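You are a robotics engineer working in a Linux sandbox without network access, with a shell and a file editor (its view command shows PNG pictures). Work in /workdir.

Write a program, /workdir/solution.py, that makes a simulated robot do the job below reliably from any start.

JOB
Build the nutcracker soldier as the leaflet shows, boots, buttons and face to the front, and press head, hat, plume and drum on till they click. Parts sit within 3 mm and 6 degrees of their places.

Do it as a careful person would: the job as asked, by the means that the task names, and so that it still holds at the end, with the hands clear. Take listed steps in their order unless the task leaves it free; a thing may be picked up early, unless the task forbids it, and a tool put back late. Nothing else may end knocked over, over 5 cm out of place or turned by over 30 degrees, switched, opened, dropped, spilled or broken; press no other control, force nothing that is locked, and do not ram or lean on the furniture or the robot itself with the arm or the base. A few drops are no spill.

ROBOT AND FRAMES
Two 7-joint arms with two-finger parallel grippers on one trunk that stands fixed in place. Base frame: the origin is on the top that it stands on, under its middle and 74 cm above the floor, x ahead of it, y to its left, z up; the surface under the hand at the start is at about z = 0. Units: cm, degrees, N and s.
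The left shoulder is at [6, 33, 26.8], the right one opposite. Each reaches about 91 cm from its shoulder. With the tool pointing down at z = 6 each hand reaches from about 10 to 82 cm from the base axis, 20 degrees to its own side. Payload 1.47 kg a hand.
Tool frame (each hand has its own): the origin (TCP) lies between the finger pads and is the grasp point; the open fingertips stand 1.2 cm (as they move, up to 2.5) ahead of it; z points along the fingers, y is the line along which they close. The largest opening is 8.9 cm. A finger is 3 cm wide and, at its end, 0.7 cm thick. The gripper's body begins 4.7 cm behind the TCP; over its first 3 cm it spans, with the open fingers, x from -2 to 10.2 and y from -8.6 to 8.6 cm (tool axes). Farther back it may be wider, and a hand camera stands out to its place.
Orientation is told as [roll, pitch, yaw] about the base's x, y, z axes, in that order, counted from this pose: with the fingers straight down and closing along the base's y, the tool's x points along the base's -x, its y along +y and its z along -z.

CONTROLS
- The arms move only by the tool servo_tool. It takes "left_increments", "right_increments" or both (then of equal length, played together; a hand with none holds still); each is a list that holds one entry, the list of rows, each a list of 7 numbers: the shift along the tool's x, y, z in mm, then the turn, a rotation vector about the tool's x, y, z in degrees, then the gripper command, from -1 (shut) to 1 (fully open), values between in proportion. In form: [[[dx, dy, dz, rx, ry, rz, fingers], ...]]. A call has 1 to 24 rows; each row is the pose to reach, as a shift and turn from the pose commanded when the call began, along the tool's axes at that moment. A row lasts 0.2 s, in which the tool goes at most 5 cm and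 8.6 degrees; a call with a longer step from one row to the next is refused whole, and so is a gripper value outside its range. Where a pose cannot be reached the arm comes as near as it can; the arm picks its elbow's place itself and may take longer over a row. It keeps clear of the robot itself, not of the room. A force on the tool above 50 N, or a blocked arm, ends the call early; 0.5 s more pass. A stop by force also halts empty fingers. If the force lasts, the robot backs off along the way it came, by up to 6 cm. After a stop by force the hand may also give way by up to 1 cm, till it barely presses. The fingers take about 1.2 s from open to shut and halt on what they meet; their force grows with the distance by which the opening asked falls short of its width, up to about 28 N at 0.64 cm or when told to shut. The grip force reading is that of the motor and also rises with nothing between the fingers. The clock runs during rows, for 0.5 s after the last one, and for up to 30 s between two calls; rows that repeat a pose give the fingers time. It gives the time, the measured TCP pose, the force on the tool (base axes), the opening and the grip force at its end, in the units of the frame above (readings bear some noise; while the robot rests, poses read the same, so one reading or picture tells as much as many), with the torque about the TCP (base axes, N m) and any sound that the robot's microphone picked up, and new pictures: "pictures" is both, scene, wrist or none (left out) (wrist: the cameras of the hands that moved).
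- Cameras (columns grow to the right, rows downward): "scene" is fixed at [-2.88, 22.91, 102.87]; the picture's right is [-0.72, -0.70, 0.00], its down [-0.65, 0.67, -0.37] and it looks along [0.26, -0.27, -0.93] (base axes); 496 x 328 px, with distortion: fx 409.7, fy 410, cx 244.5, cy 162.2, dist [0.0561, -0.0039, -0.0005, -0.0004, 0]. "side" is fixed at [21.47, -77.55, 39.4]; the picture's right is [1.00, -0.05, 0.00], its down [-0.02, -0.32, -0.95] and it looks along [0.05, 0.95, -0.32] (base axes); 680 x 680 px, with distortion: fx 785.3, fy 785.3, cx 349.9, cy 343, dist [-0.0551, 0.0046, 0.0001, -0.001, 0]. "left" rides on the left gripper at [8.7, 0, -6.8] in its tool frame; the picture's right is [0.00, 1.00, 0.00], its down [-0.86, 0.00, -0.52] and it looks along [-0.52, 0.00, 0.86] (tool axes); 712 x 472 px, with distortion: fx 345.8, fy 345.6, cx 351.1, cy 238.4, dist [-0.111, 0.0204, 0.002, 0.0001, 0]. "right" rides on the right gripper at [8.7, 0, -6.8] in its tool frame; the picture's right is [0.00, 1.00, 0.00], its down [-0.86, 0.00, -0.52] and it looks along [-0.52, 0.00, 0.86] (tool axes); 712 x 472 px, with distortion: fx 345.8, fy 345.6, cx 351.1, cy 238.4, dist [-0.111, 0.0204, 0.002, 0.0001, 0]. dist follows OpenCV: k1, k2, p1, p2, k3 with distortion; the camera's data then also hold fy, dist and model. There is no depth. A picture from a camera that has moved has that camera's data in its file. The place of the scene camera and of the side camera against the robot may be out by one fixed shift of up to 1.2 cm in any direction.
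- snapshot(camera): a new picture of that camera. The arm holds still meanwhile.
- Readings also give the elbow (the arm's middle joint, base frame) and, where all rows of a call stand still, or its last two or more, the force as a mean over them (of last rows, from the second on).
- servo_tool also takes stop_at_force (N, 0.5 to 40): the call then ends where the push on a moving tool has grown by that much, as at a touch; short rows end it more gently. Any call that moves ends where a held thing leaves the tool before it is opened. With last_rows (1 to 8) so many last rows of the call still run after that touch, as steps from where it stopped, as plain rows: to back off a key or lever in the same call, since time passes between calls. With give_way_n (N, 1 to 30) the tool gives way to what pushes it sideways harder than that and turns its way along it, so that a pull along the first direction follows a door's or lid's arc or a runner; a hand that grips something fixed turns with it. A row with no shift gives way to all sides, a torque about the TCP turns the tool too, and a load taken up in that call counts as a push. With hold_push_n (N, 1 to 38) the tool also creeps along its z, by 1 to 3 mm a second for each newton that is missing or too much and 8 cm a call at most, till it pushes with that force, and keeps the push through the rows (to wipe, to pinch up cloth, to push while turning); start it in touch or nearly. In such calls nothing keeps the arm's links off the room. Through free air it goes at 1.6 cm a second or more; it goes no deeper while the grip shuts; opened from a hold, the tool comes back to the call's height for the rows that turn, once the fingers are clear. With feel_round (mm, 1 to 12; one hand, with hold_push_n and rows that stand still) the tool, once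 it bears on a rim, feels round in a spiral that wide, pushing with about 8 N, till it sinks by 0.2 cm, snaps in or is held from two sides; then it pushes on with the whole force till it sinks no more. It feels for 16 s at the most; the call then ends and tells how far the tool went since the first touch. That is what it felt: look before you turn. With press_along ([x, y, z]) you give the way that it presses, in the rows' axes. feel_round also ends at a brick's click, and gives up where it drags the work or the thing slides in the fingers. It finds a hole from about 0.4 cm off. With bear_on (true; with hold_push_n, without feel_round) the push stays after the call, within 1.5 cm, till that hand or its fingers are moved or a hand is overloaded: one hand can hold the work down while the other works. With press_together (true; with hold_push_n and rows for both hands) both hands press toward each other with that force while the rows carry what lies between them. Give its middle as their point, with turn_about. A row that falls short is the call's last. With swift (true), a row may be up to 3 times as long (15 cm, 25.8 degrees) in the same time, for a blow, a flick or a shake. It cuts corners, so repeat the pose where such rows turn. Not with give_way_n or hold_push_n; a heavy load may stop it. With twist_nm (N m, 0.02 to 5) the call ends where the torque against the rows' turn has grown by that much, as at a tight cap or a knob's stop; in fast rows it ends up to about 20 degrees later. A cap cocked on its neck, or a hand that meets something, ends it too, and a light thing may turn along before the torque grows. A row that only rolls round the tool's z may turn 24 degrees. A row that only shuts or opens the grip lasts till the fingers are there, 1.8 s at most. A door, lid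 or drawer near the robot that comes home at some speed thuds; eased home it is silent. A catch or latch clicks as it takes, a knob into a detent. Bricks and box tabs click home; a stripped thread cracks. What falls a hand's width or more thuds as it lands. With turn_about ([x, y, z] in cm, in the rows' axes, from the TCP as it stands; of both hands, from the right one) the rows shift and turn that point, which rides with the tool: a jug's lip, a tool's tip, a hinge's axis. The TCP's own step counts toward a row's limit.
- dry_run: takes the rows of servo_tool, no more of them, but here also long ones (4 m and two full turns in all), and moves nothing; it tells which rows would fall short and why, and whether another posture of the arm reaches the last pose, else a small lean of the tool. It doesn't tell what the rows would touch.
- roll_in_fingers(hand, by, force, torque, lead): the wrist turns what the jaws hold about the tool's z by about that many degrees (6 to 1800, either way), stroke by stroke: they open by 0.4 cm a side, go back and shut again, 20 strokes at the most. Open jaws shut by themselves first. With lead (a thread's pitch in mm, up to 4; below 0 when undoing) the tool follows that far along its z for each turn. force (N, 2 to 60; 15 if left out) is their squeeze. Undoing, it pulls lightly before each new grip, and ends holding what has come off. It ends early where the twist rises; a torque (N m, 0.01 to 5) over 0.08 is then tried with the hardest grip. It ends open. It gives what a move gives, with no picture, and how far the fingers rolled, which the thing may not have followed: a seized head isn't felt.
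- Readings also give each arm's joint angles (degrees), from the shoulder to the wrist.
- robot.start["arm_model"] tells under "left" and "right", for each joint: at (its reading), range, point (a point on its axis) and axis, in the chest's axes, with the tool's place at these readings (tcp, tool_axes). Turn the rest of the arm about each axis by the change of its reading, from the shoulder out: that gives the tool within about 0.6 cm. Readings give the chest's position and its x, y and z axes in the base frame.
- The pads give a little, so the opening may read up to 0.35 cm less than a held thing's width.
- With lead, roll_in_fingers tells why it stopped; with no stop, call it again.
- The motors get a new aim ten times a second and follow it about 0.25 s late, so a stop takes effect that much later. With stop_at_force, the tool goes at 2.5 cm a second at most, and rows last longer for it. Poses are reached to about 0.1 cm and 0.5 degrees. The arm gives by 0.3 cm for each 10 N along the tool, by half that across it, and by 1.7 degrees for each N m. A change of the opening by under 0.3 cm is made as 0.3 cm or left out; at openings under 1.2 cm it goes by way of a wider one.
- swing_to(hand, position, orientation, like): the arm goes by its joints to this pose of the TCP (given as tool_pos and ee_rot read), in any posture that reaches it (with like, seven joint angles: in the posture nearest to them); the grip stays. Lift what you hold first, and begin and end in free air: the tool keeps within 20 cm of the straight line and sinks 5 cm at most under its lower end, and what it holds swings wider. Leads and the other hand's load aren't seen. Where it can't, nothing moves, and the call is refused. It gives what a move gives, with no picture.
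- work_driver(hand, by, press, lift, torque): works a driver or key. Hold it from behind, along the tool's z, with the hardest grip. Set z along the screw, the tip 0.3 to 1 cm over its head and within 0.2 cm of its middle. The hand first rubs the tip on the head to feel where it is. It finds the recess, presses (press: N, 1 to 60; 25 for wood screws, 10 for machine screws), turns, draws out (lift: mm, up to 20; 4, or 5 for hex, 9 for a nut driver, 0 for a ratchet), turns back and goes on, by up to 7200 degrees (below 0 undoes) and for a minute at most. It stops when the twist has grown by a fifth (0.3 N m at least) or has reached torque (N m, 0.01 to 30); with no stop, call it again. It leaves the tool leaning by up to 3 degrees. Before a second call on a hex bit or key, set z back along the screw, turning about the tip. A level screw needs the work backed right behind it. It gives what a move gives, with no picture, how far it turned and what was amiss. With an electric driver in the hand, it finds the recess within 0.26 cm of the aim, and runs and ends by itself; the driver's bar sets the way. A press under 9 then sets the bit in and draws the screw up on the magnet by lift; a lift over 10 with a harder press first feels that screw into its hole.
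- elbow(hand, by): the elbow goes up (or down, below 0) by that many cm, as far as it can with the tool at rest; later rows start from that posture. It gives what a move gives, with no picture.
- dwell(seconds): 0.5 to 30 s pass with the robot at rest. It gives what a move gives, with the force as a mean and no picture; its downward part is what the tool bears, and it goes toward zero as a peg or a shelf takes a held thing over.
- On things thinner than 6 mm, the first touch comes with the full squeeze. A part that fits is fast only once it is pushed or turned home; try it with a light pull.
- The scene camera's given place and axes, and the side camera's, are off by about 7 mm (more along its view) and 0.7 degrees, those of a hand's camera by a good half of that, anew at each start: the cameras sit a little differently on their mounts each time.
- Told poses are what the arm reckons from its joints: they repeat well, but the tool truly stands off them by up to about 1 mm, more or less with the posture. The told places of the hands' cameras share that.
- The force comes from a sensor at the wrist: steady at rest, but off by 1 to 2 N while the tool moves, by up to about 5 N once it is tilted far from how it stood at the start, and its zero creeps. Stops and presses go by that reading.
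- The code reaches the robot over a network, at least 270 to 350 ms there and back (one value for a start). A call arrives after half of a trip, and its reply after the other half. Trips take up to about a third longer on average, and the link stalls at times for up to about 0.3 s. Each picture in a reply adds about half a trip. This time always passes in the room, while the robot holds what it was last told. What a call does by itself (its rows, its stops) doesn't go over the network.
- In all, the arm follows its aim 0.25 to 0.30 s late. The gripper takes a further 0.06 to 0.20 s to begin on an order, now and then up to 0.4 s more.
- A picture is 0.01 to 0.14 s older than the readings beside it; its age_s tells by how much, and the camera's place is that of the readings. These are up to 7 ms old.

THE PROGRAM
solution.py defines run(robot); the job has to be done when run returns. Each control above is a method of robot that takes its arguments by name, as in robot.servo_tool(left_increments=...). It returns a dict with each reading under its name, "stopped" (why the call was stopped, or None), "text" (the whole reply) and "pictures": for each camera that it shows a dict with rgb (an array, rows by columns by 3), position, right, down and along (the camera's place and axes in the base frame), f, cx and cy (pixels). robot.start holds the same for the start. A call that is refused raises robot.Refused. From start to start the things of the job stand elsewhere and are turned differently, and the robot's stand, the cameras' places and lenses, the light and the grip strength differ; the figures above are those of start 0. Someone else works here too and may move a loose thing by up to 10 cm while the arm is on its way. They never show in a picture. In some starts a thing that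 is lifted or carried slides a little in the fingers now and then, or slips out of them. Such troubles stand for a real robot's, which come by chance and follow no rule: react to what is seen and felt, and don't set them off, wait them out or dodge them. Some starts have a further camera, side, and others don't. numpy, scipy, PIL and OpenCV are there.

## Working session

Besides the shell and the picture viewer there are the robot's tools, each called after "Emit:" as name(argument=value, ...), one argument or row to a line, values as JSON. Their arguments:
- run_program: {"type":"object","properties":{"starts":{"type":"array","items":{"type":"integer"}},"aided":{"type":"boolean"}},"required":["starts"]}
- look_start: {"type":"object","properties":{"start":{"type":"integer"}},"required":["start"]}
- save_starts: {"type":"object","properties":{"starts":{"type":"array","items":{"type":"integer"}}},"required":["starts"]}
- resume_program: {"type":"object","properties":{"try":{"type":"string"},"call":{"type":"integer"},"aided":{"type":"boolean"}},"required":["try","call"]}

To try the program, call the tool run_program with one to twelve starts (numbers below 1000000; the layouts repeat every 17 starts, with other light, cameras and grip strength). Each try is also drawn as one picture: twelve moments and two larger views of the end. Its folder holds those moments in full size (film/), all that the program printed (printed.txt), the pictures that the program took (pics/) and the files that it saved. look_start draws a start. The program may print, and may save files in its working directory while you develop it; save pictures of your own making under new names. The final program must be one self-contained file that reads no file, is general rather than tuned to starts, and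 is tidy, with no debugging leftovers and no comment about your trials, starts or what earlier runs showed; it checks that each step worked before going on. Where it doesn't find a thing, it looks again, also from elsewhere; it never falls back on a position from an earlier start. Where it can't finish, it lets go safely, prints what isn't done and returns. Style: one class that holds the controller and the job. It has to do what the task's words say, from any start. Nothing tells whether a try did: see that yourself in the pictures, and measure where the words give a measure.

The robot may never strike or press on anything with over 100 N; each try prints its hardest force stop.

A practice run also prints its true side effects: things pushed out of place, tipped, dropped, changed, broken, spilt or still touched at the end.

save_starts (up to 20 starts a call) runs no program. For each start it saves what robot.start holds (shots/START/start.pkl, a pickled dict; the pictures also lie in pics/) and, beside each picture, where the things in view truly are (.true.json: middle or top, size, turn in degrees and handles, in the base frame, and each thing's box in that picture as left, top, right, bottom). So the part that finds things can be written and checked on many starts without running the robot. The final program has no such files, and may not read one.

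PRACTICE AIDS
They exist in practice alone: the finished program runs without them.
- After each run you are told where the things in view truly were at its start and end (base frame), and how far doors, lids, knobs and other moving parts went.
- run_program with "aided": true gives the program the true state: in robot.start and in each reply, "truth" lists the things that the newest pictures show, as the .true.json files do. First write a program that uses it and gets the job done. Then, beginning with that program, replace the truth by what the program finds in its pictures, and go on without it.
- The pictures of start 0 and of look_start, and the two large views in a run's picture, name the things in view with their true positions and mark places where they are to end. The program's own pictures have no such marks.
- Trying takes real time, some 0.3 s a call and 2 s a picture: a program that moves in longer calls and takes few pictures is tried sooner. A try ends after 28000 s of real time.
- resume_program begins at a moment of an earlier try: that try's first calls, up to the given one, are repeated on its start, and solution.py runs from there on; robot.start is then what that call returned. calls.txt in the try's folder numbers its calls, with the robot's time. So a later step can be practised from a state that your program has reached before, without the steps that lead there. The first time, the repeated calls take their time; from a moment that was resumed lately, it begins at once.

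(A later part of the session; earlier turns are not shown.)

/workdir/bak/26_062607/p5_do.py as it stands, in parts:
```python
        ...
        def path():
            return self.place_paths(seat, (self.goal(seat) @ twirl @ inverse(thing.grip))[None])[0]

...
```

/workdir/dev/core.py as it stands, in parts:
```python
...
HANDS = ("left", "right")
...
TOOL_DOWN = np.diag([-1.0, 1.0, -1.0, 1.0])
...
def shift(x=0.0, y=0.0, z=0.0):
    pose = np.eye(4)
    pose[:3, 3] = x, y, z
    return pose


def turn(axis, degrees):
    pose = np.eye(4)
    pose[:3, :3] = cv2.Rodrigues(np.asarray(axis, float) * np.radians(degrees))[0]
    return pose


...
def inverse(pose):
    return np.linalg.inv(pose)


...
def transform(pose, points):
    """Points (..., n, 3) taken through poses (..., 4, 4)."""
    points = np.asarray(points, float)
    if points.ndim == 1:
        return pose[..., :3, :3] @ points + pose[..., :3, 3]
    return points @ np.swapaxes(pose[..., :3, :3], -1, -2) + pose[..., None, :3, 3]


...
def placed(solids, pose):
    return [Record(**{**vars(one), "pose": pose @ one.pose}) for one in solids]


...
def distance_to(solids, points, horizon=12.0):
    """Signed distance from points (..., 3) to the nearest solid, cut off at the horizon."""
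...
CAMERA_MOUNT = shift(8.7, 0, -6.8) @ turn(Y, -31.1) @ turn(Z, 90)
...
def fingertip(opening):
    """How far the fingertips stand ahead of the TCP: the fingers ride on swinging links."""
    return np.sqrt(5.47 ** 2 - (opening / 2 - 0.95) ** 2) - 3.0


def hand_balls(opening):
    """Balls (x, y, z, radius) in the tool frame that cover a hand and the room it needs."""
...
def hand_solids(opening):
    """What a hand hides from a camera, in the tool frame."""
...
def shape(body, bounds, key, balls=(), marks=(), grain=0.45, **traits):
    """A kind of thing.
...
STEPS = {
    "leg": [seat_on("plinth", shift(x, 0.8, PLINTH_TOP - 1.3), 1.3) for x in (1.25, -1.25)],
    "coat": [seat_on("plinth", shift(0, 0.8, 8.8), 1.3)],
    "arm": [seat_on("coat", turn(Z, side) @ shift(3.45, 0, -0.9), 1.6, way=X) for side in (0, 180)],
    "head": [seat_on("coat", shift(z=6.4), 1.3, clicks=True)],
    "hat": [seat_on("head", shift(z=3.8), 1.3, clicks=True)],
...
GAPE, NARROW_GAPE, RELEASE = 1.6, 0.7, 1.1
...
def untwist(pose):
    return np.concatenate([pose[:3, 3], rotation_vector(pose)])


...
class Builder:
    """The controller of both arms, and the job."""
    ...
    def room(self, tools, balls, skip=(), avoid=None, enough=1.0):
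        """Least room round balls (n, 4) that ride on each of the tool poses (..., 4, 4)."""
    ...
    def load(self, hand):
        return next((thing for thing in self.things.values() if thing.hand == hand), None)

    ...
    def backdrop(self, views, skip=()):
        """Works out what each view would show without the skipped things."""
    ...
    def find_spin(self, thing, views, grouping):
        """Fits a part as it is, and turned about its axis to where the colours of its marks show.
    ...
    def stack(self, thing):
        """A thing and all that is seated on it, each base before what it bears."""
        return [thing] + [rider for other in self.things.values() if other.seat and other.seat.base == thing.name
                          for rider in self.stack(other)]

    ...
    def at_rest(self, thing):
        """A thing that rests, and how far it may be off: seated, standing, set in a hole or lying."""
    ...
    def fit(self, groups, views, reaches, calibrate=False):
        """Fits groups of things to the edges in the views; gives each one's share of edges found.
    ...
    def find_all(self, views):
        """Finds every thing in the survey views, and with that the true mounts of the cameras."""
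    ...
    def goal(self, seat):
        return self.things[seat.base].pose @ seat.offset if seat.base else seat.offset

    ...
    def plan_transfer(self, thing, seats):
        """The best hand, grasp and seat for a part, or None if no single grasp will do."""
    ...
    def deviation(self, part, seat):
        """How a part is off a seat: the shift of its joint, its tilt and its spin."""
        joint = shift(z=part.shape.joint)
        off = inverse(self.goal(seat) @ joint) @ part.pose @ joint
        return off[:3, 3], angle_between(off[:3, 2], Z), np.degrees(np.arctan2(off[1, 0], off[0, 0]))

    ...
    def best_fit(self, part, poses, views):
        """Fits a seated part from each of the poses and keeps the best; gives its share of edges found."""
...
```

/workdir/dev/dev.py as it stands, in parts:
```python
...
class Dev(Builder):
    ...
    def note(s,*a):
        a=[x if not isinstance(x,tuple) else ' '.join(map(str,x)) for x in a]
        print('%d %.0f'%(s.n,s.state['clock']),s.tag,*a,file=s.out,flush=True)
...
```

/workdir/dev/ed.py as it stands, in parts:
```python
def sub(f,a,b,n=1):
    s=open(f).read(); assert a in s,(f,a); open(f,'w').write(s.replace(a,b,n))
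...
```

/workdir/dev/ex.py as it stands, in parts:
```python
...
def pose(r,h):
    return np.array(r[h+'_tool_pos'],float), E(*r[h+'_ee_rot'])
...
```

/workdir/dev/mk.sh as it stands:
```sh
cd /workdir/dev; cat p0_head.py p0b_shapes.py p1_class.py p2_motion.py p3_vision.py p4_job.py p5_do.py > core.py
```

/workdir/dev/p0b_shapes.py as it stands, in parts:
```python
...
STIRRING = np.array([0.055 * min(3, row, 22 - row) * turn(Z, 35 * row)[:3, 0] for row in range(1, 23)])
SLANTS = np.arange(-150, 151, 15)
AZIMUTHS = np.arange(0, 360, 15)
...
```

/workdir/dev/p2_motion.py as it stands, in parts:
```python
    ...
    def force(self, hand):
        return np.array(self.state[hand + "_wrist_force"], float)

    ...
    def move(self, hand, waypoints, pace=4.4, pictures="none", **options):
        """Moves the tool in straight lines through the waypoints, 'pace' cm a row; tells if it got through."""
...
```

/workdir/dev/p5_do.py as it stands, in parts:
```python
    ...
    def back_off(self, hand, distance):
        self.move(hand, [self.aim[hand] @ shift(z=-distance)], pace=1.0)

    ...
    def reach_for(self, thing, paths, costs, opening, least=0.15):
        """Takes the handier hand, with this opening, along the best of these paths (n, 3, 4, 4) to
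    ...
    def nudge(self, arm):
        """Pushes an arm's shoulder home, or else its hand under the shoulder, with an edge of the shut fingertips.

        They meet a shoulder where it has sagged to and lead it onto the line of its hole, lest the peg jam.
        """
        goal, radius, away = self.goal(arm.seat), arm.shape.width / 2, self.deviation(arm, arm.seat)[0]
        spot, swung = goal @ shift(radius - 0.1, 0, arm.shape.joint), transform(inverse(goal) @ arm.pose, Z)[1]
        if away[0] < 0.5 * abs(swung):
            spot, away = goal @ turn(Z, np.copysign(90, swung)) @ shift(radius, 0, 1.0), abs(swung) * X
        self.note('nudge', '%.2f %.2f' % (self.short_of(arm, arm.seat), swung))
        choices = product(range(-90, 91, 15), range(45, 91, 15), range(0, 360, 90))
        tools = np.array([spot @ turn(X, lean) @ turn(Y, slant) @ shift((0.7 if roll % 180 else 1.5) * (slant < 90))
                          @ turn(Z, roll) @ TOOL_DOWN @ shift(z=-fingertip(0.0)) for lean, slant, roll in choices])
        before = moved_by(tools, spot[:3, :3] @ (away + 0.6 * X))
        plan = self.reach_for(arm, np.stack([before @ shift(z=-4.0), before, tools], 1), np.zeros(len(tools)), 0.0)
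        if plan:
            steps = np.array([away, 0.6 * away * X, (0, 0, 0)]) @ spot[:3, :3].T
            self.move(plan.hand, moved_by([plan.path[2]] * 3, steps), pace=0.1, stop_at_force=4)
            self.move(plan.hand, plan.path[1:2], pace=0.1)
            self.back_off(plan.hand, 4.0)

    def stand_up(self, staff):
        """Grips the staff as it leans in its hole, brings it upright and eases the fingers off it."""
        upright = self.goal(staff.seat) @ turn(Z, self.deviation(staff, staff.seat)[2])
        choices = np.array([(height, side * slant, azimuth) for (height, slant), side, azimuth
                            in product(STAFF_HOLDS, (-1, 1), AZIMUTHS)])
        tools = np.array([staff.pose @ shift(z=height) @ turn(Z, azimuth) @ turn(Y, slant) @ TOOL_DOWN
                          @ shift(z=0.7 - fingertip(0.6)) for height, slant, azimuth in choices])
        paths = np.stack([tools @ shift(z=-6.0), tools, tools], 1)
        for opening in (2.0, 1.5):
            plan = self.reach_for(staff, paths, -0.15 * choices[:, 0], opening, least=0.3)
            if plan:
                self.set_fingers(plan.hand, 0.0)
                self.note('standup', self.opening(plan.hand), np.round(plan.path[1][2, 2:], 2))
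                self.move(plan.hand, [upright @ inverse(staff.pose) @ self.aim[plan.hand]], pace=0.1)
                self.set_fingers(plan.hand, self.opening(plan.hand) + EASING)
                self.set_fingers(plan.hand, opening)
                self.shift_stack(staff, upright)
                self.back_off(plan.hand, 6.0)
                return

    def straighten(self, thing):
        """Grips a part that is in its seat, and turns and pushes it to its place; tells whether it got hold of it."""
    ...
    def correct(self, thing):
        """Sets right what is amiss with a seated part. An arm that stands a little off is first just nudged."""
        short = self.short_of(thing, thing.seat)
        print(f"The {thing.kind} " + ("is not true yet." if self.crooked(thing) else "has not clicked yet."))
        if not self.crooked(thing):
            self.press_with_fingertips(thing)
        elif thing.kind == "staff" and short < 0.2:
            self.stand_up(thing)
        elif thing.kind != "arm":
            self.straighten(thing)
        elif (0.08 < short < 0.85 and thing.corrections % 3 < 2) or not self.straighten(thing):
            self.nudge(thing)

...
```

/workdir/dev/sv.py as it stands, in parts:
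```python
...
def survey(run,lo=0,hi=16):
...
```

```bash
cd /workdir/dev; export OMP_NUM_THREADS=1 OPENBLAS_NUM_THREADS=1; cat > q70.py <<'E'
from rp import *
import json
R='/workdir/runs/037_start147/pics/'
b=Builder(Record(start=pickle.load(open('/workdir/runs/036_start%s/start.pkl'%glob.glob('/workdir/runs/036_start*')[0].split('start')[-1],'rb'))))
def view(n):
    f=glob.glob(R+'%03d_*.json'%n)[0]; j=json.load(open(f)); hand=f.split('_')[-1][:-5]
    r,d,a=[np.array(j[k]) for k in('right','down','along')]; M=np.eye(4); U,_,Vt=np.linalg.svd(np.c_[r,d,a]); M[:3,:3]=U@Vt; M[:3,3]=j['position']
    tool=M@inverse(CAMERA_MOUNT); rgb=cv2.imread(f[:-4]+'png')[...,::-1].copy()
    return Record(hand=hand,tool=tool,rgb=rgb,robot=placed(hand_solids(2.0),tool),off=np.eye(4),focal=np.array([j['f'],j['fy']]),middle=np.array([j['cx'],j['cy']]),distortion=j['dist'],costs=None)
T=b.things; P=T['plinth']; P.pose=shift(37.8,7.6)@turn(Z,8)
V=[view(n) for n in (30,32,38,42,43)]
b.backdrop(V); b.fit([b.at_rest(P)],V,(20,10,4,2),calibrate=True); b.calibrate=None
print(P.pose[:2,3],[untwist(inverse(CAMERA_MOUNT)@b.mount[h]) for h in HANDS])
def seat(n,s): T[n].seat=s; T[n].pose=b.goal(s)
seat('one leg',STEPS['leg'][0]); seat('other leg',STEPS['leg'][1])
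have=sorted(int(f.split('/')[-1][:3]) for f in glob.glob(R+'*.json'))
print([n for n in have if n>200])
for pair in [(205,206),(310,311),(322,323),(334,335),(345,346),(350,351),(361,362),(365,366),(378,379),(400,401),(415,416),(449,450),(560,561)]:
    if pair[0]>300 and T['coat'].pose is None:
        seat('coat',STEPS['coat'][0]); seat('one arm',STEPS['arm'][0]); seat('other arm',STEPS['arm'][1])
    if not all(n in have for n in pair): continue
    V=[view(n) for n in pair]; b.backdrop(V); s=b.fit([b.at_rest(P)],V,(20,10,4,2))[0]; out=[]
    for k in('one leg','other leg'):
        b.best_fit(T[k],[b.goal(T[k].seat)],V); b.find_spin(T[k],V,b.at_rest); out.append('%.1f'%b.deviation(T[k],T[k].seat)[2])
    print(pair,'%.2f'%s,P.pose[:2,3],'%.1f'%np.degrees(np.arctan2(P.pose[1,0],P.pose[0,0])),out)
E
python q70.py
```

```text
[37.83  7.57] [array([-0.13, -0.28,  0.26, -0.02, -0.35,  0.14]), array([-0.38,  0.24,  0.02,  0.05,  0.21, -0.12])]
[205, 206, 207, 208, 210, 211, 215, 216, 217, 222, 223, 224, 226, 228, 229, 232, 239, 241, 248, 252, 254, 258, 261, 266, 267, 270, 273, 274, 275, 276, 277, 278, 280, 283, 284, 288, 290, 295, 296, 299, 302, 303, 304, 305, 306, 307, 310, 311, 314, 315, 322, 323, 325, 326, 334, 335, 337, 338, 345, 346, 347, 349, 350, 351, 353, 354, 361, 362, 363, 364, 365, 366, 370, 371, 378, 379, 382, 383, 385, 386, 390, 393, 394, 400, 401, 403, 415, 416, 418, 419, 421, 422, 424, 427, 428, 433, 435, 436, 439, 440, 441, 449, 450, 456, 457, 460, 462, 463, 472, 473, 474, 475, 476, 481, 482, 483, 484, 485, 486, 487, 488, 489, 490, 491, 492, 493, 497, 505, 506, 507, 508, 512, 513, 516, 517, 518, 519, 528, 529, 534, 542, 543, 545, 546, 549, 550, 551, 558, 559, 560, 561]
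(205, 206) 0.96 [37.78  7.37] 7.9 ['1.1', '1.7']
(310, 311) 0.84 [37.53  7.4 ] 7.9 ['0.8', '1.1']
(322, 323) 0.85 [37.44  7.38] 8.1 ['0.7', '1.0']
(334, 335) 0.86 [37.45  7.36] 8.0 ['3.1', '0.9']
(345, 346) 0.87 [37.47  7.35] 8.0 ['4.2', '0.7']
(350, 351) 0.88 [37.47  7.33] 8.0 ['5.0', '0.4']
(361, 362) 0.87 [37.47  7.35] 8.1 ['4.3', '1.2']
(365, 366) 0.88 [37.45  7.33] 8.0 ['5.0', '1.1']
(378, 379) 0.89 [37.45  7.32] 8.0 ['5.1', '1.5']
(400, 401) 0.80 [37.46  7.3 ] 8.0 ['5.5', '0.8']
(415, 416) 0.77 [37.49  7.29] 8.1 ['7.7', '0.7']
(449, 450) 0.73 [37.41  7.16] 8.0 ['5.0', '1.0']
(560, 561) 0.83 [37.48  7.33] 8.3 ['6.4', '1.2']
```

```bash
cd /workdir/runs; for d in 034_* 036_*; do echo $d $(grep -c "reach .*arm .* None" $d/notes.txt) $(grep -c "reach .*arm" $d/notes.txt) $(grep -c "arm straighten" $d/notes.txt) $(grep -c "leg straighten" $d/notes.txt) $(grep -c "leg straighten None" $d/notes.txt); done; grep -h "audit .*leg" 034_*/notes.txt | awk '{print $NF}' | sort -n | tail -12 | tr '\n' ' '; cd ../dev; sed -n 1,195p p2_motion.py
```

```text
034_start120 0 0 0 0 0
034_start125 0 1 0 0 0
034_start126 0 1 0 0 0
034_start128 0 2 0 0 0
034_start129 0 2 0 1 0
034_start130 0 1 0 0 0
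034_start131 0 2 0 0 0
034_start132 0 1 0 0 0
034_start133 0 2 0 0 0
034_start134 0 1 0 1 0
036_start1016 3 4 1 0 0
036_start1017 0 1 0 1 0
036_start1018 0 2 0 1 0
036_start1019 0 0 0 0 0
036_start1020 0 2 0 0 0
036_start1021 0 0 0 0 0
036_start1022 4 11 3 2 0
036_start1023 0 1 0 0 0
0.45 0.45 0.46 0.48 0.49 0.50 0.53 0.57 0.62 0.75 0.98 3.88     # ------------------------------------------------------------------ arm kinematics

    def read_arm(self, hand):
        """The arm's joints and a cover of balls for its links, from the told model."""
        start = self.robot.start
        model = start["arm_model"][hand]
        chest = frame(*start["chest axes"], start["chest position"])
        point = transform(chest, model["point"])
        axis = unit(np.array(model["axis"]) @ chest[:3, :3].T)
        tool = chest @ frame(*model["tool_axes"], model["tcp"])
        tool[:3, :3] = Rotation.from_matrix(tool[:3, :3]).as_matrix()
        forearm = unit(axis[4] * np.sign(axis[4] @ (point[4] - point[3])))
        aside = axis * np.sign(axis[0, 2])
        cover = [(0, point[1] + out * aside[1], 5.4) for out in (0.0, 4.5, 9.2)]
        cover += [(1, point[1] + share * (point[2] - point[1]) + out * aside[1], 5.4) for share, out in
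                  ((0.2, 9.2), (0.38, 6.5), (0.45, 0.0), (0.65, 0.0), (0.85, 0.0))]
        cover += [(2, point[3] + out * aside[3], 5.4) for out in (0.0, -4.5, -8.8)]
        cover += [(3, point[4] - back * forearm + out * aside[3], 5.0) for back, out in
                  ((30, -8.0), (26, -3.0), (21, 0.0), (16, 0.0))]
        cover += [(4, point[4] - back * forearm + out * aside[5], radius) for back, out, radius in
                  ((11, -2.5, 4.6), (7, -6.5, 4.0), (0, -6.5, 4.6), (0, -2.0, 4.6), (0, 2.0, 4.6))]
        cover += [(5, point[6] - back * tool[:3, 2], 4.5) for back in (5.5, 10.0)]
        link, centre, radius = map(np.array, zip(*cover))
        skew = np.cross(axis[:, None], -np.eye(3))
        return Record(at=np.array(model["at"]), limits=np.array(model["range"]).T, point=point,
                      axis=axis, skew=skew, tool=tool, link=link, centre=centre, radius=radius)

    def links(self, hand, joints):
        """How each link has moved (n, 7, 4, 4) from the told model, for postures (n, 7)."""
        arm = self.arms[hand]
        angle = np.radians(joints - arm.at)[..., None, None]
        spin = np.eye(3) + np.sin(angle) * arm.skew + (1 - np.cos(angle)) * (arm.skew @ arm.skew)
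        moved = np.zeros(joints.shape + (4, 4))
        moved[..., :3, :3] = spin
        moved[..., :3, 3] = arm.point - (spin @ arm.point[..., None])[..., 0]
        moved[..., 3, 3] = 1
        for k in range(1, 7):
            moved[:, k] = moved[:, k - 1] @ moved[:, k]
        return moved

    def arm_balls(self, hand, joints):
        arm = self.arms[hand]
        moved = self.links(hand, joints)[:, arm.link]
        return (moved[..., :3, :3] @ arm.centre[..., None])[..., 0] + moved[..., :3, 3]

    def solve_arm(self, hand, goals, joints, rounds):
        """Least joint motion from these postures to the goals; gives postures and misses."""
        arm = self.arms[hand]
        for _ in range(rounds):
            moved = self.links(hand, joints)
            tool = moved[:, 6] @ arm.tool
            axis = (moved[..., :3, :3] @ arm.axis[..., None])[..., 0]
            point = (moved[..., :3, :3] @ arm.point[..., None])[..., 0] + moved[..., :3, 3]
            rates = np.concatenate([np.cross(axis, tool[:, None, :3, 3] - point), 20 * axis], -1)
            spin = 0.5 * np.cross(tool[:, :3, :3], goals[:, :3, :3], axis=1).sum(-1)
            miss = np.concatenate([goals[:, :3, 3] - tool[:, :3, 3], 20 * spin], -1)
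            gram = np.swapaxes(rates, 1, 2) @ rates + 0.5 * np.eye(6)
            step = np.degrees(rates @ np.linalg.solve(gram, miss[..., None]))[..., 0]
            joints = joints + step / np.maximum(np.abs(step).max(1, keepdims=True) / 30, 1)
        flipped = np.einsum("nij,nij->n", tool[:, :3, :3], goals[:, :3, :3]) < 2
        return joints, np.linalg.norm(miss, axis=1) + 10 * flipped

    def postures(self, hand, goals):
        """Several postures for each goal (n, k, 7), with the elbow swung to either side."""
        arm = self.arms[hand]
        swings = np.array([0.0, -30.0, 30.0, -60.0, 60.0])
        goals = np.repeat(goals, len(swings), 0)
        wrist = goals[:, :3, 3] - 20 * goals[:, :3, 2] - arm.point[0]
        sense = np.sign(arm.axis[0, 2])
        swing = np.tile(swings, len(goals) // len(swings))
        joints = np.tile([0.0, -10.0, 0.0, 110.0, 0.0, 80.0, 0.0], (len(goals), 1))
        joints[:, 0] = sense * np.degrees(np.arctan2(wrist[:, 1], wrist[:, 0])) + swing
        joints[:, 2] = -0.6 * swing
        left_over = inverse(self.links(hand, joints)[:, 6] @ arm.tool) @ goals
        roll = np.arctan2(left_over[:, 1, 0] - left_over[:, 0, 1], left_over[:, 0, 0] + left_over[:, 1, 1])
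        joints[:, 6] = np.degrees(roll) * np.sign(arm.axis[6] @ arm.tool[:3, 2])
        joints, _ = self.solve_arm(hand, goals, joints, 14)
        return wrap(joints).reshape(-1, len(swings), 7)

    # ------------------------------------------------------------------------ planning

    def obstacles(self, skip=()):
        leaflet = self.things["leaflet"].pose
        solids = [SIDE_WALL] + ([] if leaflet is None else placed([BACK_WALL], shift(leaflet[0, 3])))
        for thing in self.things.values():
            if thing.pose is not None and not thing.hand and thing.name not in skip:
                solids += placed(thing.shape.bounds, thing.pose)
        return solids

    def robot_balls(self, hand):
        """Balls (n, 4) that cover this arm as it stands, with its hand and load."""
        arm, load = self.arms[hand], self.load(hand)
        balls = hand_balls(self.opening(hand))
        if load:
            balls = np.vstack([balls, self.load_balls(load, load.grip)])
        return np.vstack([
            np.column_stack([self.arm_balls(hand, self.joints(hand)[None])[0], arm.radius]),
            np.column_stack([transform(self.tool(hand), balls[:, :3]), balls[:, 3]])])

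    def parked_balls(self, hand):
        return np.column_stack([self.arm_balls(hand, PARKED[None])[0], self.arms[hand].radius])

    @staticmethod
    def load_balls(thing, grip):
        balls = thing.shape.balls
        return np.column_stack([transform(grip, balls[:, :3]), balls[:, 3]])

    def room(self, tools, balls, skip=(), avoid=None, enough=1.0):
        """Least room round balls (n, 4) that ride on each of the tool poses (..., 4, 4)."""
        obstacles, horizon = self.obstacles(skip), balls[:, 3].max() + enough

        def measure(some):
            points = transform(some, balls[:, :3])
            room = np.minimum(distance_to(obstacles, points, horizon), points[..., 2])
            room = np.minimum(room, distance_to(STAND, points, horizon + SELF_MARGIN) - SELF_MARGIN)
            if avoid is not None:
                room = np.minimum(room, self.room_beside(points, avoid) - 2.0)
            return (room - balls[:, 3]).min(-1)

        return in_chunks(measure, tools.reshape(-1, 4, 4), 500).reshape(tools.shape[:-2])

    @staticmethod
    def room_beside(points, balls):
        flat = points.reshape(-1, 3)
        outside = np.maximum(flat.min(0, initial=1e9) - balls[:, :3], balls[:, :3] - flat.max(0, initial=-1e9))
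        balls = balls[outside.max(1) < balls[:, 3] + 10]
        room = in_chunks(lambda some: (cdist(some, balls[:, :3]) - balls[:, 3]).min(1, initial=10.0), flat, 5000)
        return room.reshape(points.shape[:-1])

    def strain(self, hand, joints, tools, avoid):
        """A cost for each posture (n, 7), infinite where it is out of range or collides."""
        arm = self.arms[hand]
        slack = np.minimum(joints - arm.limits[0], arm.limits[1] - joints).min(1)
        centres = self.arm_balls(hand, joints)
        outer, radius = centres[:, arm.link > 1], arm.radius[arm.link > 1]
        room = np.minimum(distance_to(self.obstacles() + STAND, outer), outer[..., 2])
        room = np.minimum(room, self.room_beside(outer, avoid))
        room = (room - radius).min(1) - ARM_MARGIN
        ends = transform(tools, [(0, 0, 0), (0, 0, -9), (9.5, 0, -8), (0, 0, -17), (0, 0, -25)])
        folded = np.linalg.norm(ends[:, :, None] - centres[:, None, arm.link < 2], axis=-1)
        room = np.minimum(room, (folded - [[9], [12], [9.5], [11], [11]]).min((1, 2)))
        cost = (np.maximum(20 - slack, 0) / 10 + np.maximum(3 - room, 0) / 3
                + (joints[:, 2] / 70) ** 2 + (joints[:, 4] / 110) ** 2
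                + np.maximum(np.abs(joints[:, 3] - 102) - 52, 0) / 12)
        return np.where((slack > 1) & (room > -0.7), cost + MARGINAL * ((slack < 3) | (room < 0)), np.inf)

    def follow(self, hand, paths, joints, avoid):
        """Follows dense paths (n, k, 4, 4) from postures (n, 7); gives costs and end postures."""
        cost, joints = np.zeros(len(paths)), joints.copy()
        for k in range(paths.shape[1]):
            alive = np.flatnonzero(np.isfinite(cost))
            if not len(alive):
                break
            reached, miss = self.solve_arm(hand, paths[alive, k], joints[alive], 3)
            smooth = (miss < 0.3) & (np.abs(reached - joints[alive]).max(1) < 35)
            here = np.where(smooth, self.strain(hand, reached, paths[alive, k], avoid), np.inf)
            cost[alive] = np.maximum(cost[alive], here)
            joints[alive] = reached
        return cost, joints

    def overhead(self, tools, balls, inward):
        """Poses at travelling height from which the tool poses (n, 4, 4) are come down to."""
        lowest = (transform(tools, balls[:, :3])[..., 2] - balls[:, 3]).min(-1)
        rise = np.maximum(TRAVEL_FLOOR - lowest, 0)
        above = tools.copy()
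        above[:, 2, 3] += rise
        toward = np.array([30.0, 0.0]) - tools[:, :2, 3]
        above[:, :2, 3] += unit(toward) * np.minimum(
            inward * rise, np.linalg.norm(toward, axis=1))[:, None]
        return above

    def assess(self, hand, paths, balls, avoid):
        """For working paths (n, k, 4, 4): the cost, the pose to swing to and its posture."""
        count = len(paths)
        cost, entry, posture = np.full(count, np.inf), paths[:, 0].copy(), np.zeros((count, 7))
        seeds = self.postures(hand, paths[:, -1])
        owner = np.repeat(np.arange(count), seeds.shape[1])
        backward = densify(paths[:, ::-1], 4.0, 12.0)[owner]
        inner, joints = self.follow(hand, backward, seeds.reshape(-1, 7), avoid)
        for inward in (0.0, 0.6):
            open_ = np.flatnonzero(np.isfinite(inner) & (cost[owner] > MARGINAL))
            if not len(open_):
                break
            above = self.overhead(paths[:, 0], balls, inward)
            climb = densify(np.stack([paths[:, 0], above], 1), 3.0, 12.0)
            room, wanted = np.zeros(count), np.unique(owner[open_])
            room[wanted] = self.room(climb[wanted], balls, avoid=avoid).min(1)
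            open_ = open_[room[owner[open_]] > -0.2]
            outer, high = self.follow(hand, climb[owner[open_]], joints[open_], avoid)
            outer += MARGINAL * (room[owner[open_]] < 0.3)
            for k, total, found in zip(owner[open_], np.maximum(inner[open_], outer), high):
                if total < cost[k]:
                    cost[k], entry[k], posture[k] = total, above[k], found
        return cost, entry, posture
```

```bash
cd /workdir/dev; sh bak.sh; cat q59.py; ls ../shots | tr '\n' ' '; ls ../runs | grep -v "^03[5-9]\|^04" | tail -32 | tr '\n' ' '; sed -n 275,345p p2_motion.py; cat ed.py
```

```text
"""finder on all logged surveys; argv: part of 2, gain"""
from sv import *
runs=pickle.load(open('surveys.pkl','rb'))[int(sys.argv[1])::2]; want=float(sys.argv[2]) if len(sys.argv)>2 else 0
NAME={'plinth':'plinth','staff':'staff','plume':'plume','coat':'coat','hat':'soldier hat','drum':'drum','head':'head','leg':'booted leg','arm':'soldier arm'}
bad=0
for run in runs:
    b,V,truth=survey(run)
    if not truth: continue
    for h in HANDS if want else []:
        g=want/np.mean([np.median(v.rgb[:220]) for v in V if v.hand==h])
        for v in V:
            if v.hand==h: v.rgb=np.clip(v.rgb*g,0,255).astype('u1')
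    b.find_all(V); out=[]
    for t in b.things.values():
        if t.kind not in NAME: continue
        c=np.array([x['centre'] for x in truth if NAME[t.kind] in x['name']])
        d=np.linalg.norm((c-b.middle(t))[:,:2],axis=1).min() if len(c) else -1
        if t.lost or d>1.6 or t.kind=="drum" and t.pose[2,2]<.9: out.append('%s%s d%.1f'%(t.name,' LOST'*int(t.lost),d))
    bad+=bool(out)
    if out: print(run,out,flush=True)
print('bad',bad,'of',len(runs))
0 1 10 11 12 13 14 15 16 2 3 4 5 6 7 8 9 031_start110 031_start112 032_start1013 032_start1014 032_start1015 032_start113 032_start114 032_start115 032_start116 032_start117 032_start118 032_start119 033_start115 033_start117 033_start120 033_start121 033_start122 033_start123 033_start124 033_start125 033_start126 033_start127 034_start120 034_start125 034_start126 034_start128 034_start129 034_start130 034_start131 034_start132 034_start133 034_start134         angles = Rotation.from_matrix((pose @ TOOL_DOWN)[:3, :3]).as_euler("xyz", degrees=True)
        for share in (0.35, 0.5, 1.0):
            try:
                self.call("swing_to", hand=hand, position=pose[:3, 3].tolist(),
                          orientation=angles.tolist(), like=posture.tolist())
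                break
            except self.robot.Refused:
                steps = np.outer(np.linspace(0, share, 9)[1:], posture - self.joints(hand))
                self.move(hand, self.tools_at(hand, self.joints(hand) + steps))
        there = self.arrived(hand, pose)
        self.aim[hand], self.landings[hand] = (pose, 5) if there else (self.tool(hand), 1)
        return there

    def arrived(self, hand, pose):
        distance, angle = gap(self.tool(hand), pose)
        return distance < 0.3 and angle < 1.5

    def carried_balls(self, hand):
        balls, load = hand_balls(self.opening(hand)), self.load(hand)
        return np.vstack([balls, self.load_balls(load, load.grip)]) if load else balls

    def straight_route(self, hand, path, entry, avoid):
        """Waypoints to the path's start that need no change of posture, if there are any."""
        here, balls = self.tool(hand), self.carried_balls(hand)
        routes = [[path[0]]]
        for lift in (6.0, 14.0):
            height = max(here[2, 3], path[0][2, 3]) + lift
            routes.append([shift(z=height - here[2, 3]) @ here,
                           shift(z=height - path[0][2, 3]) @ path[0], path[0]])
        routes.append([self.overhead(here[None], balls, 0.0)[0], entry, path[0]])
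        for route in routes:
            poses = densify([here, *route], 1.5, 6.0)
            room = self.room(poses, balls, avoid=avoid, enough=2.5)
            from_ends = np.minimum(*(np.linalg.norm(poses[:, :3, 3] - end[:3, 3], axis=1)
                                     + 0.15 * gap(end, poses)[1] for end in (here, path[0])))
            if (room < np.minimum(min(room[0], room[-1], 0.6) - 0.15 + 0.2 * from_ends, 2.0)).any():
                continue
            dense = densify([here, *route, *path[1:]], 4.0, 12.0)[1:]
            cost = self.follow(hand, dense[None], self.joints(hand)[None], avoid)[0][0]
            if cost < 2.6:
                return route
        return None

    def climb(self, hand, avoid):
        """Takes the hand up to travelling height, by another way if the arm falls short."""
        balls, untried = self.carried_balls(hand), list(product(range(3), (0.0, 0.6)))

        def fault(route):
            poses = densify([here, *route], 2.0, 12.0)[1:]
            cost = self.follow(hand, poses[None], self.joints(hand)[None], avoid)[0][0]
            return 10 * max(-self.room(poses, balls, avoid=avoid).min(), 0) + (cost > MARGINAL) + np.isinf(cost)

        for _ in range(3):
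            here = self.tool(hand)
            if self.overhead(here[None], balls, 0.0)[0][2, 3] < here[2, 3] + 1:
                return
            outward = unit((here[:3, 3] - self.arms[hand].point[0]) * [1, 1, 0])
            firsts = np.array([here, here @ shift(z=-6.0), moved_by(here, 7 * (outward + Z))])
            routes = [[firsts[k], self.overhead(firsts[k, None], balls, inward)[0]] for k, inward in untried]
            best = int(np.argmin([fault(route) for route in routes]))
            self.move(hand, routes[best])
            del untried[best]

    def swing_room(self, hand, postures, avoid):
        """The least room round the hand and the arm on a swing through these postures."""
        joints = np.vstack([np.linspace(first, last, 3 + int(np.abs(last - first).max() / 6))
                            for first, last in zip(postures, postures[1:])])[1:-1]
        arm, tools = self.arms[hand], self.tools_at(hand, joints)
        centres = self.arm_balls(hand, joints)[:, arm.link > 1]
        room = np.minimum(self.room_beside(centres, avoid), distance_to(self.obstacles() + STAND, centres))
        return min(self.room(tools, self.carried_balls(hand), avoid=avoid, enough=3.0).min(),
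def sub(f,a,b,n=1):
    s=open(f).read(); assert a in s,(f,a); open(f,'w').write(s.replace(a,b,n))
def between(f,a,b,new):
    s=open(f).read(); i=s.index(a); j=s.index(b,i) if b else len(s); open(f,'w').write(s[:i]+new+s[j:])
```

```bash
cd /workdir/dev; export OMP_NUM_THREADS=1 OPENBLAS_NUM_THREADS=1; cat > e1.py <<'E'
from ed import *
sub('p5_do.py','''    def stand_up(self, staff):''','''    def turn_boot(self, leg):
        """Turns a leg that cannot be gripped: the shut fingertips bear on its toe and draw it sideways."""
        outward, spin = np.sign(leg.seat.offset[0, 3]), self.deviation(leg, leg.seat)[2]
        choices = np.array(list(product((0, 20, 40), (40, 50, 60), (90, 270))))
        tools = np.array([leg.pose @ shift(0.5 * outward, -1.67, 1.95) @ turn(Z, outward * heading) @ turn(X, slant)
                          @ shift(0.6 * outward, 0, 0.38) @ turn(Z, roll) @ TOOL_DOWN @ shift(z=-fingertip(0.0))
                          for heading, slant, roll in choices])
        paths = np.stack([tools @ shift(z=-5.0), tools @ shift(z=-0.8), tools], 1)
        plan = self.reach_for(leg, paths, choices[:, 0] / 40, 0.0)
        if plan:
            hand = plan.hand
            self.move(hand, [plan.path[2] @ shift(z=0.25)], pace=0.1, stop_at_force=3)
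            self.note('boot', '%.1f' % spin, untwist(inverse(plan.path[2]) @ self.tool(hand)), self.force(hand))
            self.move(hand, [leg.pose @ turn(Z, -spin) @ inverse(leg.pose) @ self.aim[hand]], pace=0.05)
            self.note('drawn', untwist(inverse(plan.path[2]) @ self.tool(hand)), self.force(hand))
            self.back_off(hand, 5.0)

    def stand_up(self, staff):''')
sub('p5_do.py','''        elif thing.kind != "arm":
            self.straighten(thing)
''','''        elif thing.kind != "arm":
            if not self.straighten(thing) and thing.kind == "leg":
                self.turn_boot(thing)
''')
sub('p5_do.py','choices = product(range(-90, 91, 15), range(45, 91, 15), range(0, 360, 90))','choices = product(range(-90, 91, 15), range(NUDGE_FROM, 91, 15), range(0, 360, 90))')
sub('p0b_shapes.py','SLANTS = np','NUDGE_FROM = 45\nSLANTS = np')
E
PYTHONPATH=. python e1.py; sh mk.sh; cat sv.py; sed -n 205,270p p2_motion.py; cat > q71.py <<'E'
from sv import *
runs=pickle.load(open('surveys.pkl','rb')); out={}
for run in runs[::-1]:
    lay=int(run.split('start')[1])%17
    if lay in out: continue
    b,V,truth=survey(run); b.find_all(V)
    if b.things['leaflet'].pose is None or b.things['plinth'].lost: continue
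    out[lay]=(run,{k:t.pose for k,t in b.things.items()})
pickle.dump(out,open('layouts.pkl','wb')); print(sorted(out))
E
time python q71.py
```

```text
"""survey views of a logged run, with a fresh builder"""
from rp import *
def survey(run,lo=0,hi=16):
    L=loadp(run); b=Builder(Record(start=pickle.load(open(f'/workdir/runs/{run}/start.pkl','rb')))); V=[]; truth=[]
    b.note=lambda *a:None
    for t,r in L[1:]:
        if r['n']>hi or len(V)==8: break
        if r['n']<lo: continue
        if 'left_tool_pos' in r: b.state=r
        for h,p in r.get('pictures',{}).items(): V.append(b.view_from(h,p)); truth+=r.get('truth',[])
    return b,V,truth
if __name__=='__main__':
    run,name=sys.argv[1],sys.argv[2].replace('_',' '); b,V,truth=survey(run)
    choose=b.choose
    def ch(t,poses,views):
        if t.name==name:
            for p in poses:
                t.pose=p; m0=b.likeness(t.shape,p[None],views); s=b.fit([b.at_rest(t)],views,(4,2))[0]; m=b.likeness(t.shape,t.pose[None],views)
                print(b.middle(t),'tilt %.0f'%angle_between(p[:3,2],Z),'merit0 %.0f merit %.0f shown %.0f share %.2f'%(m0[0][0],m[0][0],m[1][0],s),[round(b.likeness(t.shape,t.pose[None],[v])[0][0]) for v in views],[round(b.likeness(t.shape,t.pose[None],[v])[1][0]) for v in views])
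        return choose(t,poses,views)
    b.choose=ch; ks=b.key_spots
    def k(*a):
        s=ks(*a)
        if a[0] is SHAPES[name.split()[-1]].key[0]: print('spots',s.tolist())
        return s
    b.key_spots=k
    b.find_all(V); print([(t.name,t.lost) for t in b.lost_things()]); print([x for x in truth if name.split()[-1] in x['name']][:3])

    def opening(self, hand):
        return float(self.state[hand + "_opening"])

    def force(self, hand):
        return np.array(self.state[hand + "_wrist_force"], float)

    def load(self, hand):
        return next((thing for thing in self.things.values() if thing.hand == hand), None)

    def call(self, control, **arguments):
        """Runs a control, and keeps track of clicks and of what the hands hold."""
        reply = getattr(self.robot, control)(**arguments)
        if "left_tool_pos" in reply:
            self.state = reply
        self.snaps += any(sound in str(reply.get("heard")) for sound in ("snap", "click"))
        for thing in self.things.values():
            if thing.hand:
                self.shift_stack(thing, self.tool(thing.hand) @ thing.grip)
                if self.opening(thing.hand) < max(0.4 * thing.gripped, thing.gripped - 0.8):
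                    self.note('DROPPED', thing.name)
                    print(f"The {thing.kind} slipped out of the fingers.")
                    self.dropped.append((thing.hand, thing))
                    thing.hand, thing.seat, thing.lost = None, None, True
                    thing.pose = shift(*thing.pose[:2, 3])
        return reply

    def servo(self, hand, poses, **options):
        """Runs rows through these poses, and keeps track of the pose that is commanded.

        The arm lands a little beside its aim each time, so the aim is known better than one
        reading tells it.
        """
        steps, before = inverse(self.aim[hand]) @ poses, self.force(hand)
        fingers = np.full((len(steps), 1), np.clip(2 * self.asked[hand] / FULL_OPENING - 1, -1, 1))
        rows = np.hstack([10 * steps[:, :3, 3], rotation_vector(steps), fingers]).tolist()
        reply = self.call("servo_tool", **{hand + "_increments": [rows + rows[-1:]]}, **options)
        miss = untwist(inverse(poses[-1]) @ self.tool(hand))
        pushing = max(np.linalg.norm(before), np.linalg.norm(self.force(hand))) > 4
        astray = np.linalg.norm(miss * [1, 1, 1, 0.2, 0.2, 0.2]) > (1.6 if pushing else 0.35)
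        if reply["stopped"] or astray or "hold_push_n" in options:
            self.aim[hand], self.landings[hand] = self.tool(hand), 1
        elif pushing:
            self.aim[hand] = poses[-1]
        else:
            self.landings[hand] += 1
            self.aim[hand] = poses[-1] @ twist(miss / min(self.landings[hand], 8))
        return reply

    def move(self, hand, waypoints, pace=4.4, pictures="none", **options):
        """Moves the tool in straight lines through the waypoints, 'pace' cm a row; tells if it got through."""
        poses = densify([self.aim[hand], *waypoints], pace, min(7.0, 4 * pace + 1))[1:]
        while len(poses):
            count = min(len(poses), 23, 1 + np.argmax(np.append(gap(poses[0], poses)[1], 180) > 150))
            now, poses = poses[:count], poses[count:]
            reply = self.servo(hand, now, pictures="none" if len(poses) else pictures, **options)
            if reply["stopped"] or (len(poses) and not self.arrived(hand, now[-1])):
                return False
        return True

    def set_fingers(self, hand, opening):
        self.asked[hand] = opening
        self.servo(hand, self.aim[hand][None], pictures="none")

    def tools_at(self, hand, joints):
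        return self.links(hand, joints)[:, 6] @ self.arms[hand].tool
[0, 1, 2, 3, 4, 5, 6, 7, 8, 9, 10, 11, 12, 13, 14, 15, 16]
real	3m37.796s
user	3m35.542s
sys	0m2.279s
```

```bash
cd /workdir/dev; export OMP_NUM_THREADS=1 OPENBLAS_NUM_THREADS=1; cat > q72.py <<'E'
from rp import *
import core
LAY=pickle.load(open('layouts.pkl','rb'))
class Found(Exception): pass
def make(lay,upto):
    run,poses=LAY[lay]; b=Builder(Record(start=pickle.load(open(f'/workdir/runs/{run}/start.pkl','rb'))))
    b.last=None
    def note(*a):
        if a[0]=='reach': b.last=a[2:]
    b.note=note
    for k,p in poses.items(): b.things[k].pose=p
    for kind in list(STEPS)[:upto]:
        for t,s in zip([t for t in b.things.values() if t.kind==kind],STEPS[kind]): t.seat=s; t.pose=b.goal(s)
    def sf(*a): raise Found
    b.set_fingers=sf
    return b
def tryit(b,f,*a):
    b.last=None
    try: f(*a); return '-'
    except Found: return '%s%.0f(%d)'%(b.last[1][0][0],b.last[1][1],b.last[0])
if __name__=='__main__':
  for lay in list(sorted(LAY))[int(sys.argv[1])::2]:
    out=[]
    for upto in (6,8):
        b=make(lay,upto)
        for n in('one leg','other leg'):
            t=b.things[n]; t.gape=RELEASE; p=b.plan_transfer(t,[t.seat]); out.append('grip %s boot %s'%('%.0f'%p.cost if p else '-',tryit(b,b.turn_boot,t)))
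    for upto in (3,8):
        b=make(lay,upto)
        for n in('one arm','other arm'):
            t=b.things[n]; t.pose=t.pose@shift(.25); r=[]
            for core.NUDGE_FROM in(45,30,15): r.append(tryit(b,b.nudge,t))
            out.append('N '+' '.join(r))
    P=b.things['plinth'].pose
    print(lay,P[:2,3].round(),'%.0f'%np.degrees(np.arctan2(P[1,0],P[0,0])),' | '.join(out),flush=True)
E
python q72.py 0 > o0.txt & python q72.py 1 > o1.txt; wait; sort -n o0.txt o1.txt
```

```text
0 [28.  1.] -99 grip - boot - | grip - boot - | grip - boot - | grip - boot - | N l-1(207) l-1(249) l-1(280) | N r-1(21) r-1(52) r-1(87) | N l-1(208) l-1(250) l-1(274) | N l0(26) r-0(30) r-0(35)
1 [39. -2.] -80 grip - boot - | grip - boot - | grip - boot - | grip - boot - | N r-0(162) r-0(200) r-0(234) | N r-1(165) r-1(208) r-1(243) | N r-0(175) r-0(212) r-0(240) | N r-0(29) l-0(36) r-0(41)
2 [29.  5.] -149 grip - boot - | grip - boot - | grip - boot - | grip - boot - | N l-1(70) l-1(113) l-1(159) | N l-1(74) l-1(110) l-1(154) | N l-1(70) l-1(112) l-1(151) | N l0(14) l-0(22) l-0(35)
3 [34. 11.] 119 grip - boot - | grip - boot - | grip - boot - | grip - boot - | N l0(142) l-0(186) l-0(228) | N l-1(188) l-1(233) l-1(276) | N l-0(145) l-0(196) l-0(237) | N l-0(32) l-0(48) r-0(65)
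4 [32. -4.] -79 grip - boot - | grip - boot - | grip - boot - | grip - boot - | N r-0(137) r-0(172) r-0(207) | N r-1(133) r-1(177) r-1(211) | N r-0(148) r-0(183) r-0(211) | N r0(31) l-0(43) r-0(52)
5 [36. -2.] -51 grip - boot - | grip - boot - | grip - boot - | grip - boot - | N r-1(82) r-1(118) r-1(152) | N r-1(187) r-1(223) r-1(261) | N r-1(83) r-1(119) r-1(147) | N r0(30) r0(45) r-0(62)
6 [22.  7.] -43 grip - boot - | grip - boot - | grip - boot - | grip - boot - | N l-1(103) l-1(144) l-1(184) | N r-0(33) r-0(64) r-0(89) | N l-1(110) l-1(151) l-1(184) | N l3(4) l3(14) r-0(30)
7 [33. -2.] -59 grip - boot - | grip - boot - | grip - boot - | grip - boot - | N r-0(156) r-0(196) r-0(236) | N r-1(195) r-1(233) r-1(271) | N r-0(171) r-0(210) r-0(243) | N l0(31) l0(47) r-0(64)
8 [35.  1.] -21 grip - boot - | grip - boot - | grip - boot - | grip - boot - | N r-1(37) r-1(79) r-1(122) | N r-0(165) r-0(215) r-0(260) | N r-1(37) r-1(78) r-1(114) | N r1(12) r-0(27) r-0(43)
9 [37.  7.] 22 grip - boot - | grip - boot - | grip - boot - | grip - boot - | N l-0(24) l-0(62) l-0(93) | N l-0(94) l-0(146) l-0(194) | N l-0(24) l-0(61) l-0(92) | N l-0(16) r-0(32) r-0(49)
10 [27.  8.] -110 grip - boot - | grip - boot - | grip - boot - | grip - boot - | N l-1(181) l-1(222) l-1(254) | N l-0(43) r-0(68) r-0(91) | N l-1(189) l-1(230) l-1(255) | N l0(26) l-0(30) l-0(35)
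11 [38.  8.] 8 grip - boot - | grip - boot - | grip - boot - | grip - boot - | N - l-0(38) l-0(71) | N l-0(100) l-0(151) l-0(198) | N - l-0(37) l-0(67) | N l0(16) r-0(32) r-0(49)
12 [38. -1.] 2 grip - boot - | grip - boot - | grip - boot - | grip - boot - | N l0(18) r-0(59) r-0(103) | N l-0(102) l-0(154) l-0(202) | N l0(18) r-0(58) r-0(98) | N r0(16) r-0(32) r-0(49)
13 [19.  9.] 1 grip - boot - | grip - boot - | grip - boot - | grip - boot - | N l-1(94) l-1(140) l-1(180) | N l0(42) r-0(53) r-0(70) | N l-1(94) l-1(145) l-1(186) | N l2(4) l2(6) r-0(9)
14 [35. 15.] 93 grip - boot - | grip - boot - | grip - boot - | grip - boot - | N l-0(48) l-0(81) l-0(117) | N l-1(207) l-1(258) l-1(298) | N l-0(191) l-0(230) l-0(259) | N l-0(32) l-0(48) l-0(61)
15 [44. 13.] 70 grip - boot - | grip - boot - | grip - boot - | grip - boot - | N l-1(35) l-1(67) l-1(102) | N l-1(204) l-1(255) l-1(299) | N l-1(153) l-1(191) l-1(219) | N l-0(32) l-0(48) l-0(65)
16 [20. -3.] 157 grip - boot - | grip - boot - | grip - boot - | grip - boot - | N r-0(8) r-0(31) r-0(68) | N l-1(120) l-1(166) l-1(213) | N r-0(8) r-0(30) r-0(60) | N r0(20) r0(36) l-0(53)
```

```bash
cd /workdir/dev; export OMP_NUM_THREADS=1 OPENBLAS_NUM_THREADS=1; cat > q73.py <<'E'
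from q72 import *
b=make(11,6); t=b.things['one leg']
def rf(thing,paths,costs,opening,least=.15):
    balls=hand_balls(0.)
    for p in paths:
        d={k:round(float((distance_to(placed(x.shape.bounds,x.pose),transform(p[2],balls[:,:3]))-balls[:,3]).min()),2) for k,x in b.things.items() if x.pose is not None}
        print(b.room(p,balls),{k:v for k,v in d.items() if v<1})
    print(Builder.reach_for(b,thing,paths,costs,opening),b.last)
b.reach_for=rf; b.turn_boot(t)
E
python q73.py
```

```text
[ 1.    0.43 -0.01] {'plinth': 0.03, 'one leg': -0.01}
[-0.21 -2.16 -2.45] {'plinth': 0.03, 'coat': -1.4, 'hat': -0.8, 'head': -2.45, 'one leg': -0.01, 'one arm': -1.31}
[ 1.   -0.39 -0.91] {'plinth': -0.21, 'one leg': -0.03}
[ 1.   -0.53 -0.89] {'plinth': -0.21, 'coat': -0.68, 'hat': 0.17, 'head': -0.89, 'one leg': -0.03, 'one arm': 0.13}
[-0.89 -2.99 -3.39] {'plinth': -0.44, 'one leg': -0.09}
[ 1.   -0.04 -0.44] {'plinth': -0.44, 'head': 0.85, 'one leg': -0.09}
[ 0.91  0.1  -0.16] {'plinth': 0.03, 'leaflet': 0.45, 'one leg': -0.16}
[ 0.   -2.26 -2.68] {'plinth': 0.03, 'coat': -1.4, 'hat': -0.8, 'head': -2.68, 'one leg': -0.16, 'one arm': -1.32}
[-1.   -0.89 -0.91] {'plinth': -0.21, 'leaflet': -0.87, 'one leg': -0.12}
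[ 1.   -0.02 -0.58] {'plinth': -0.21, 'coat': -0.58, 'hat': 0.28, 'head': -0.55, 'one leg': -0.12, 'one arm': -0.33}
[-2.7  -2.99 -3.39] {'plinth': -0.44, 'leaflet': -1.91, 'one leg': -0.11}
[-0.38 -0.26 -0.44] {'plinth': -0.44, 'leaflet': 0.33, 'one leg': -0.11}
[-2.89 -2.66 -2.62] {'plinth': 0.03, 'leaflet': -2.62, 'one leg': -0.28}
[ 0.02 -2.43 -2.92] {'plinth': 0.03, 'coat': -1.4, 'hat': -0.8, 'head': -2.92, 'one leg': -0.28, 'one arm': -1.29, 'other arm': 0.91}
[-4.33 -4.14 -3.98] {'plinth': -0.21, 'leaflet': -3.98, 'one leg': -0.05}
[-1.58 -0.62 -0.93] {'plinth': -0.21, 'leaflet': -0.46, 'coat': -0.58, 'hat': 0.28, 'head': -0.52, 'one leg': -0.05, 'one arm': -0.93}
[-4.91 -4.   -3.67] {'plinth': -0.52, 'leaflet': -3.67, 'one leg': -0.09}
[-4.91 -3.49 -3.22] {'plinth': -0.52, 'leaflet': -3.22, 'one leg': -0.09}
None (np.int64(0), None)
```

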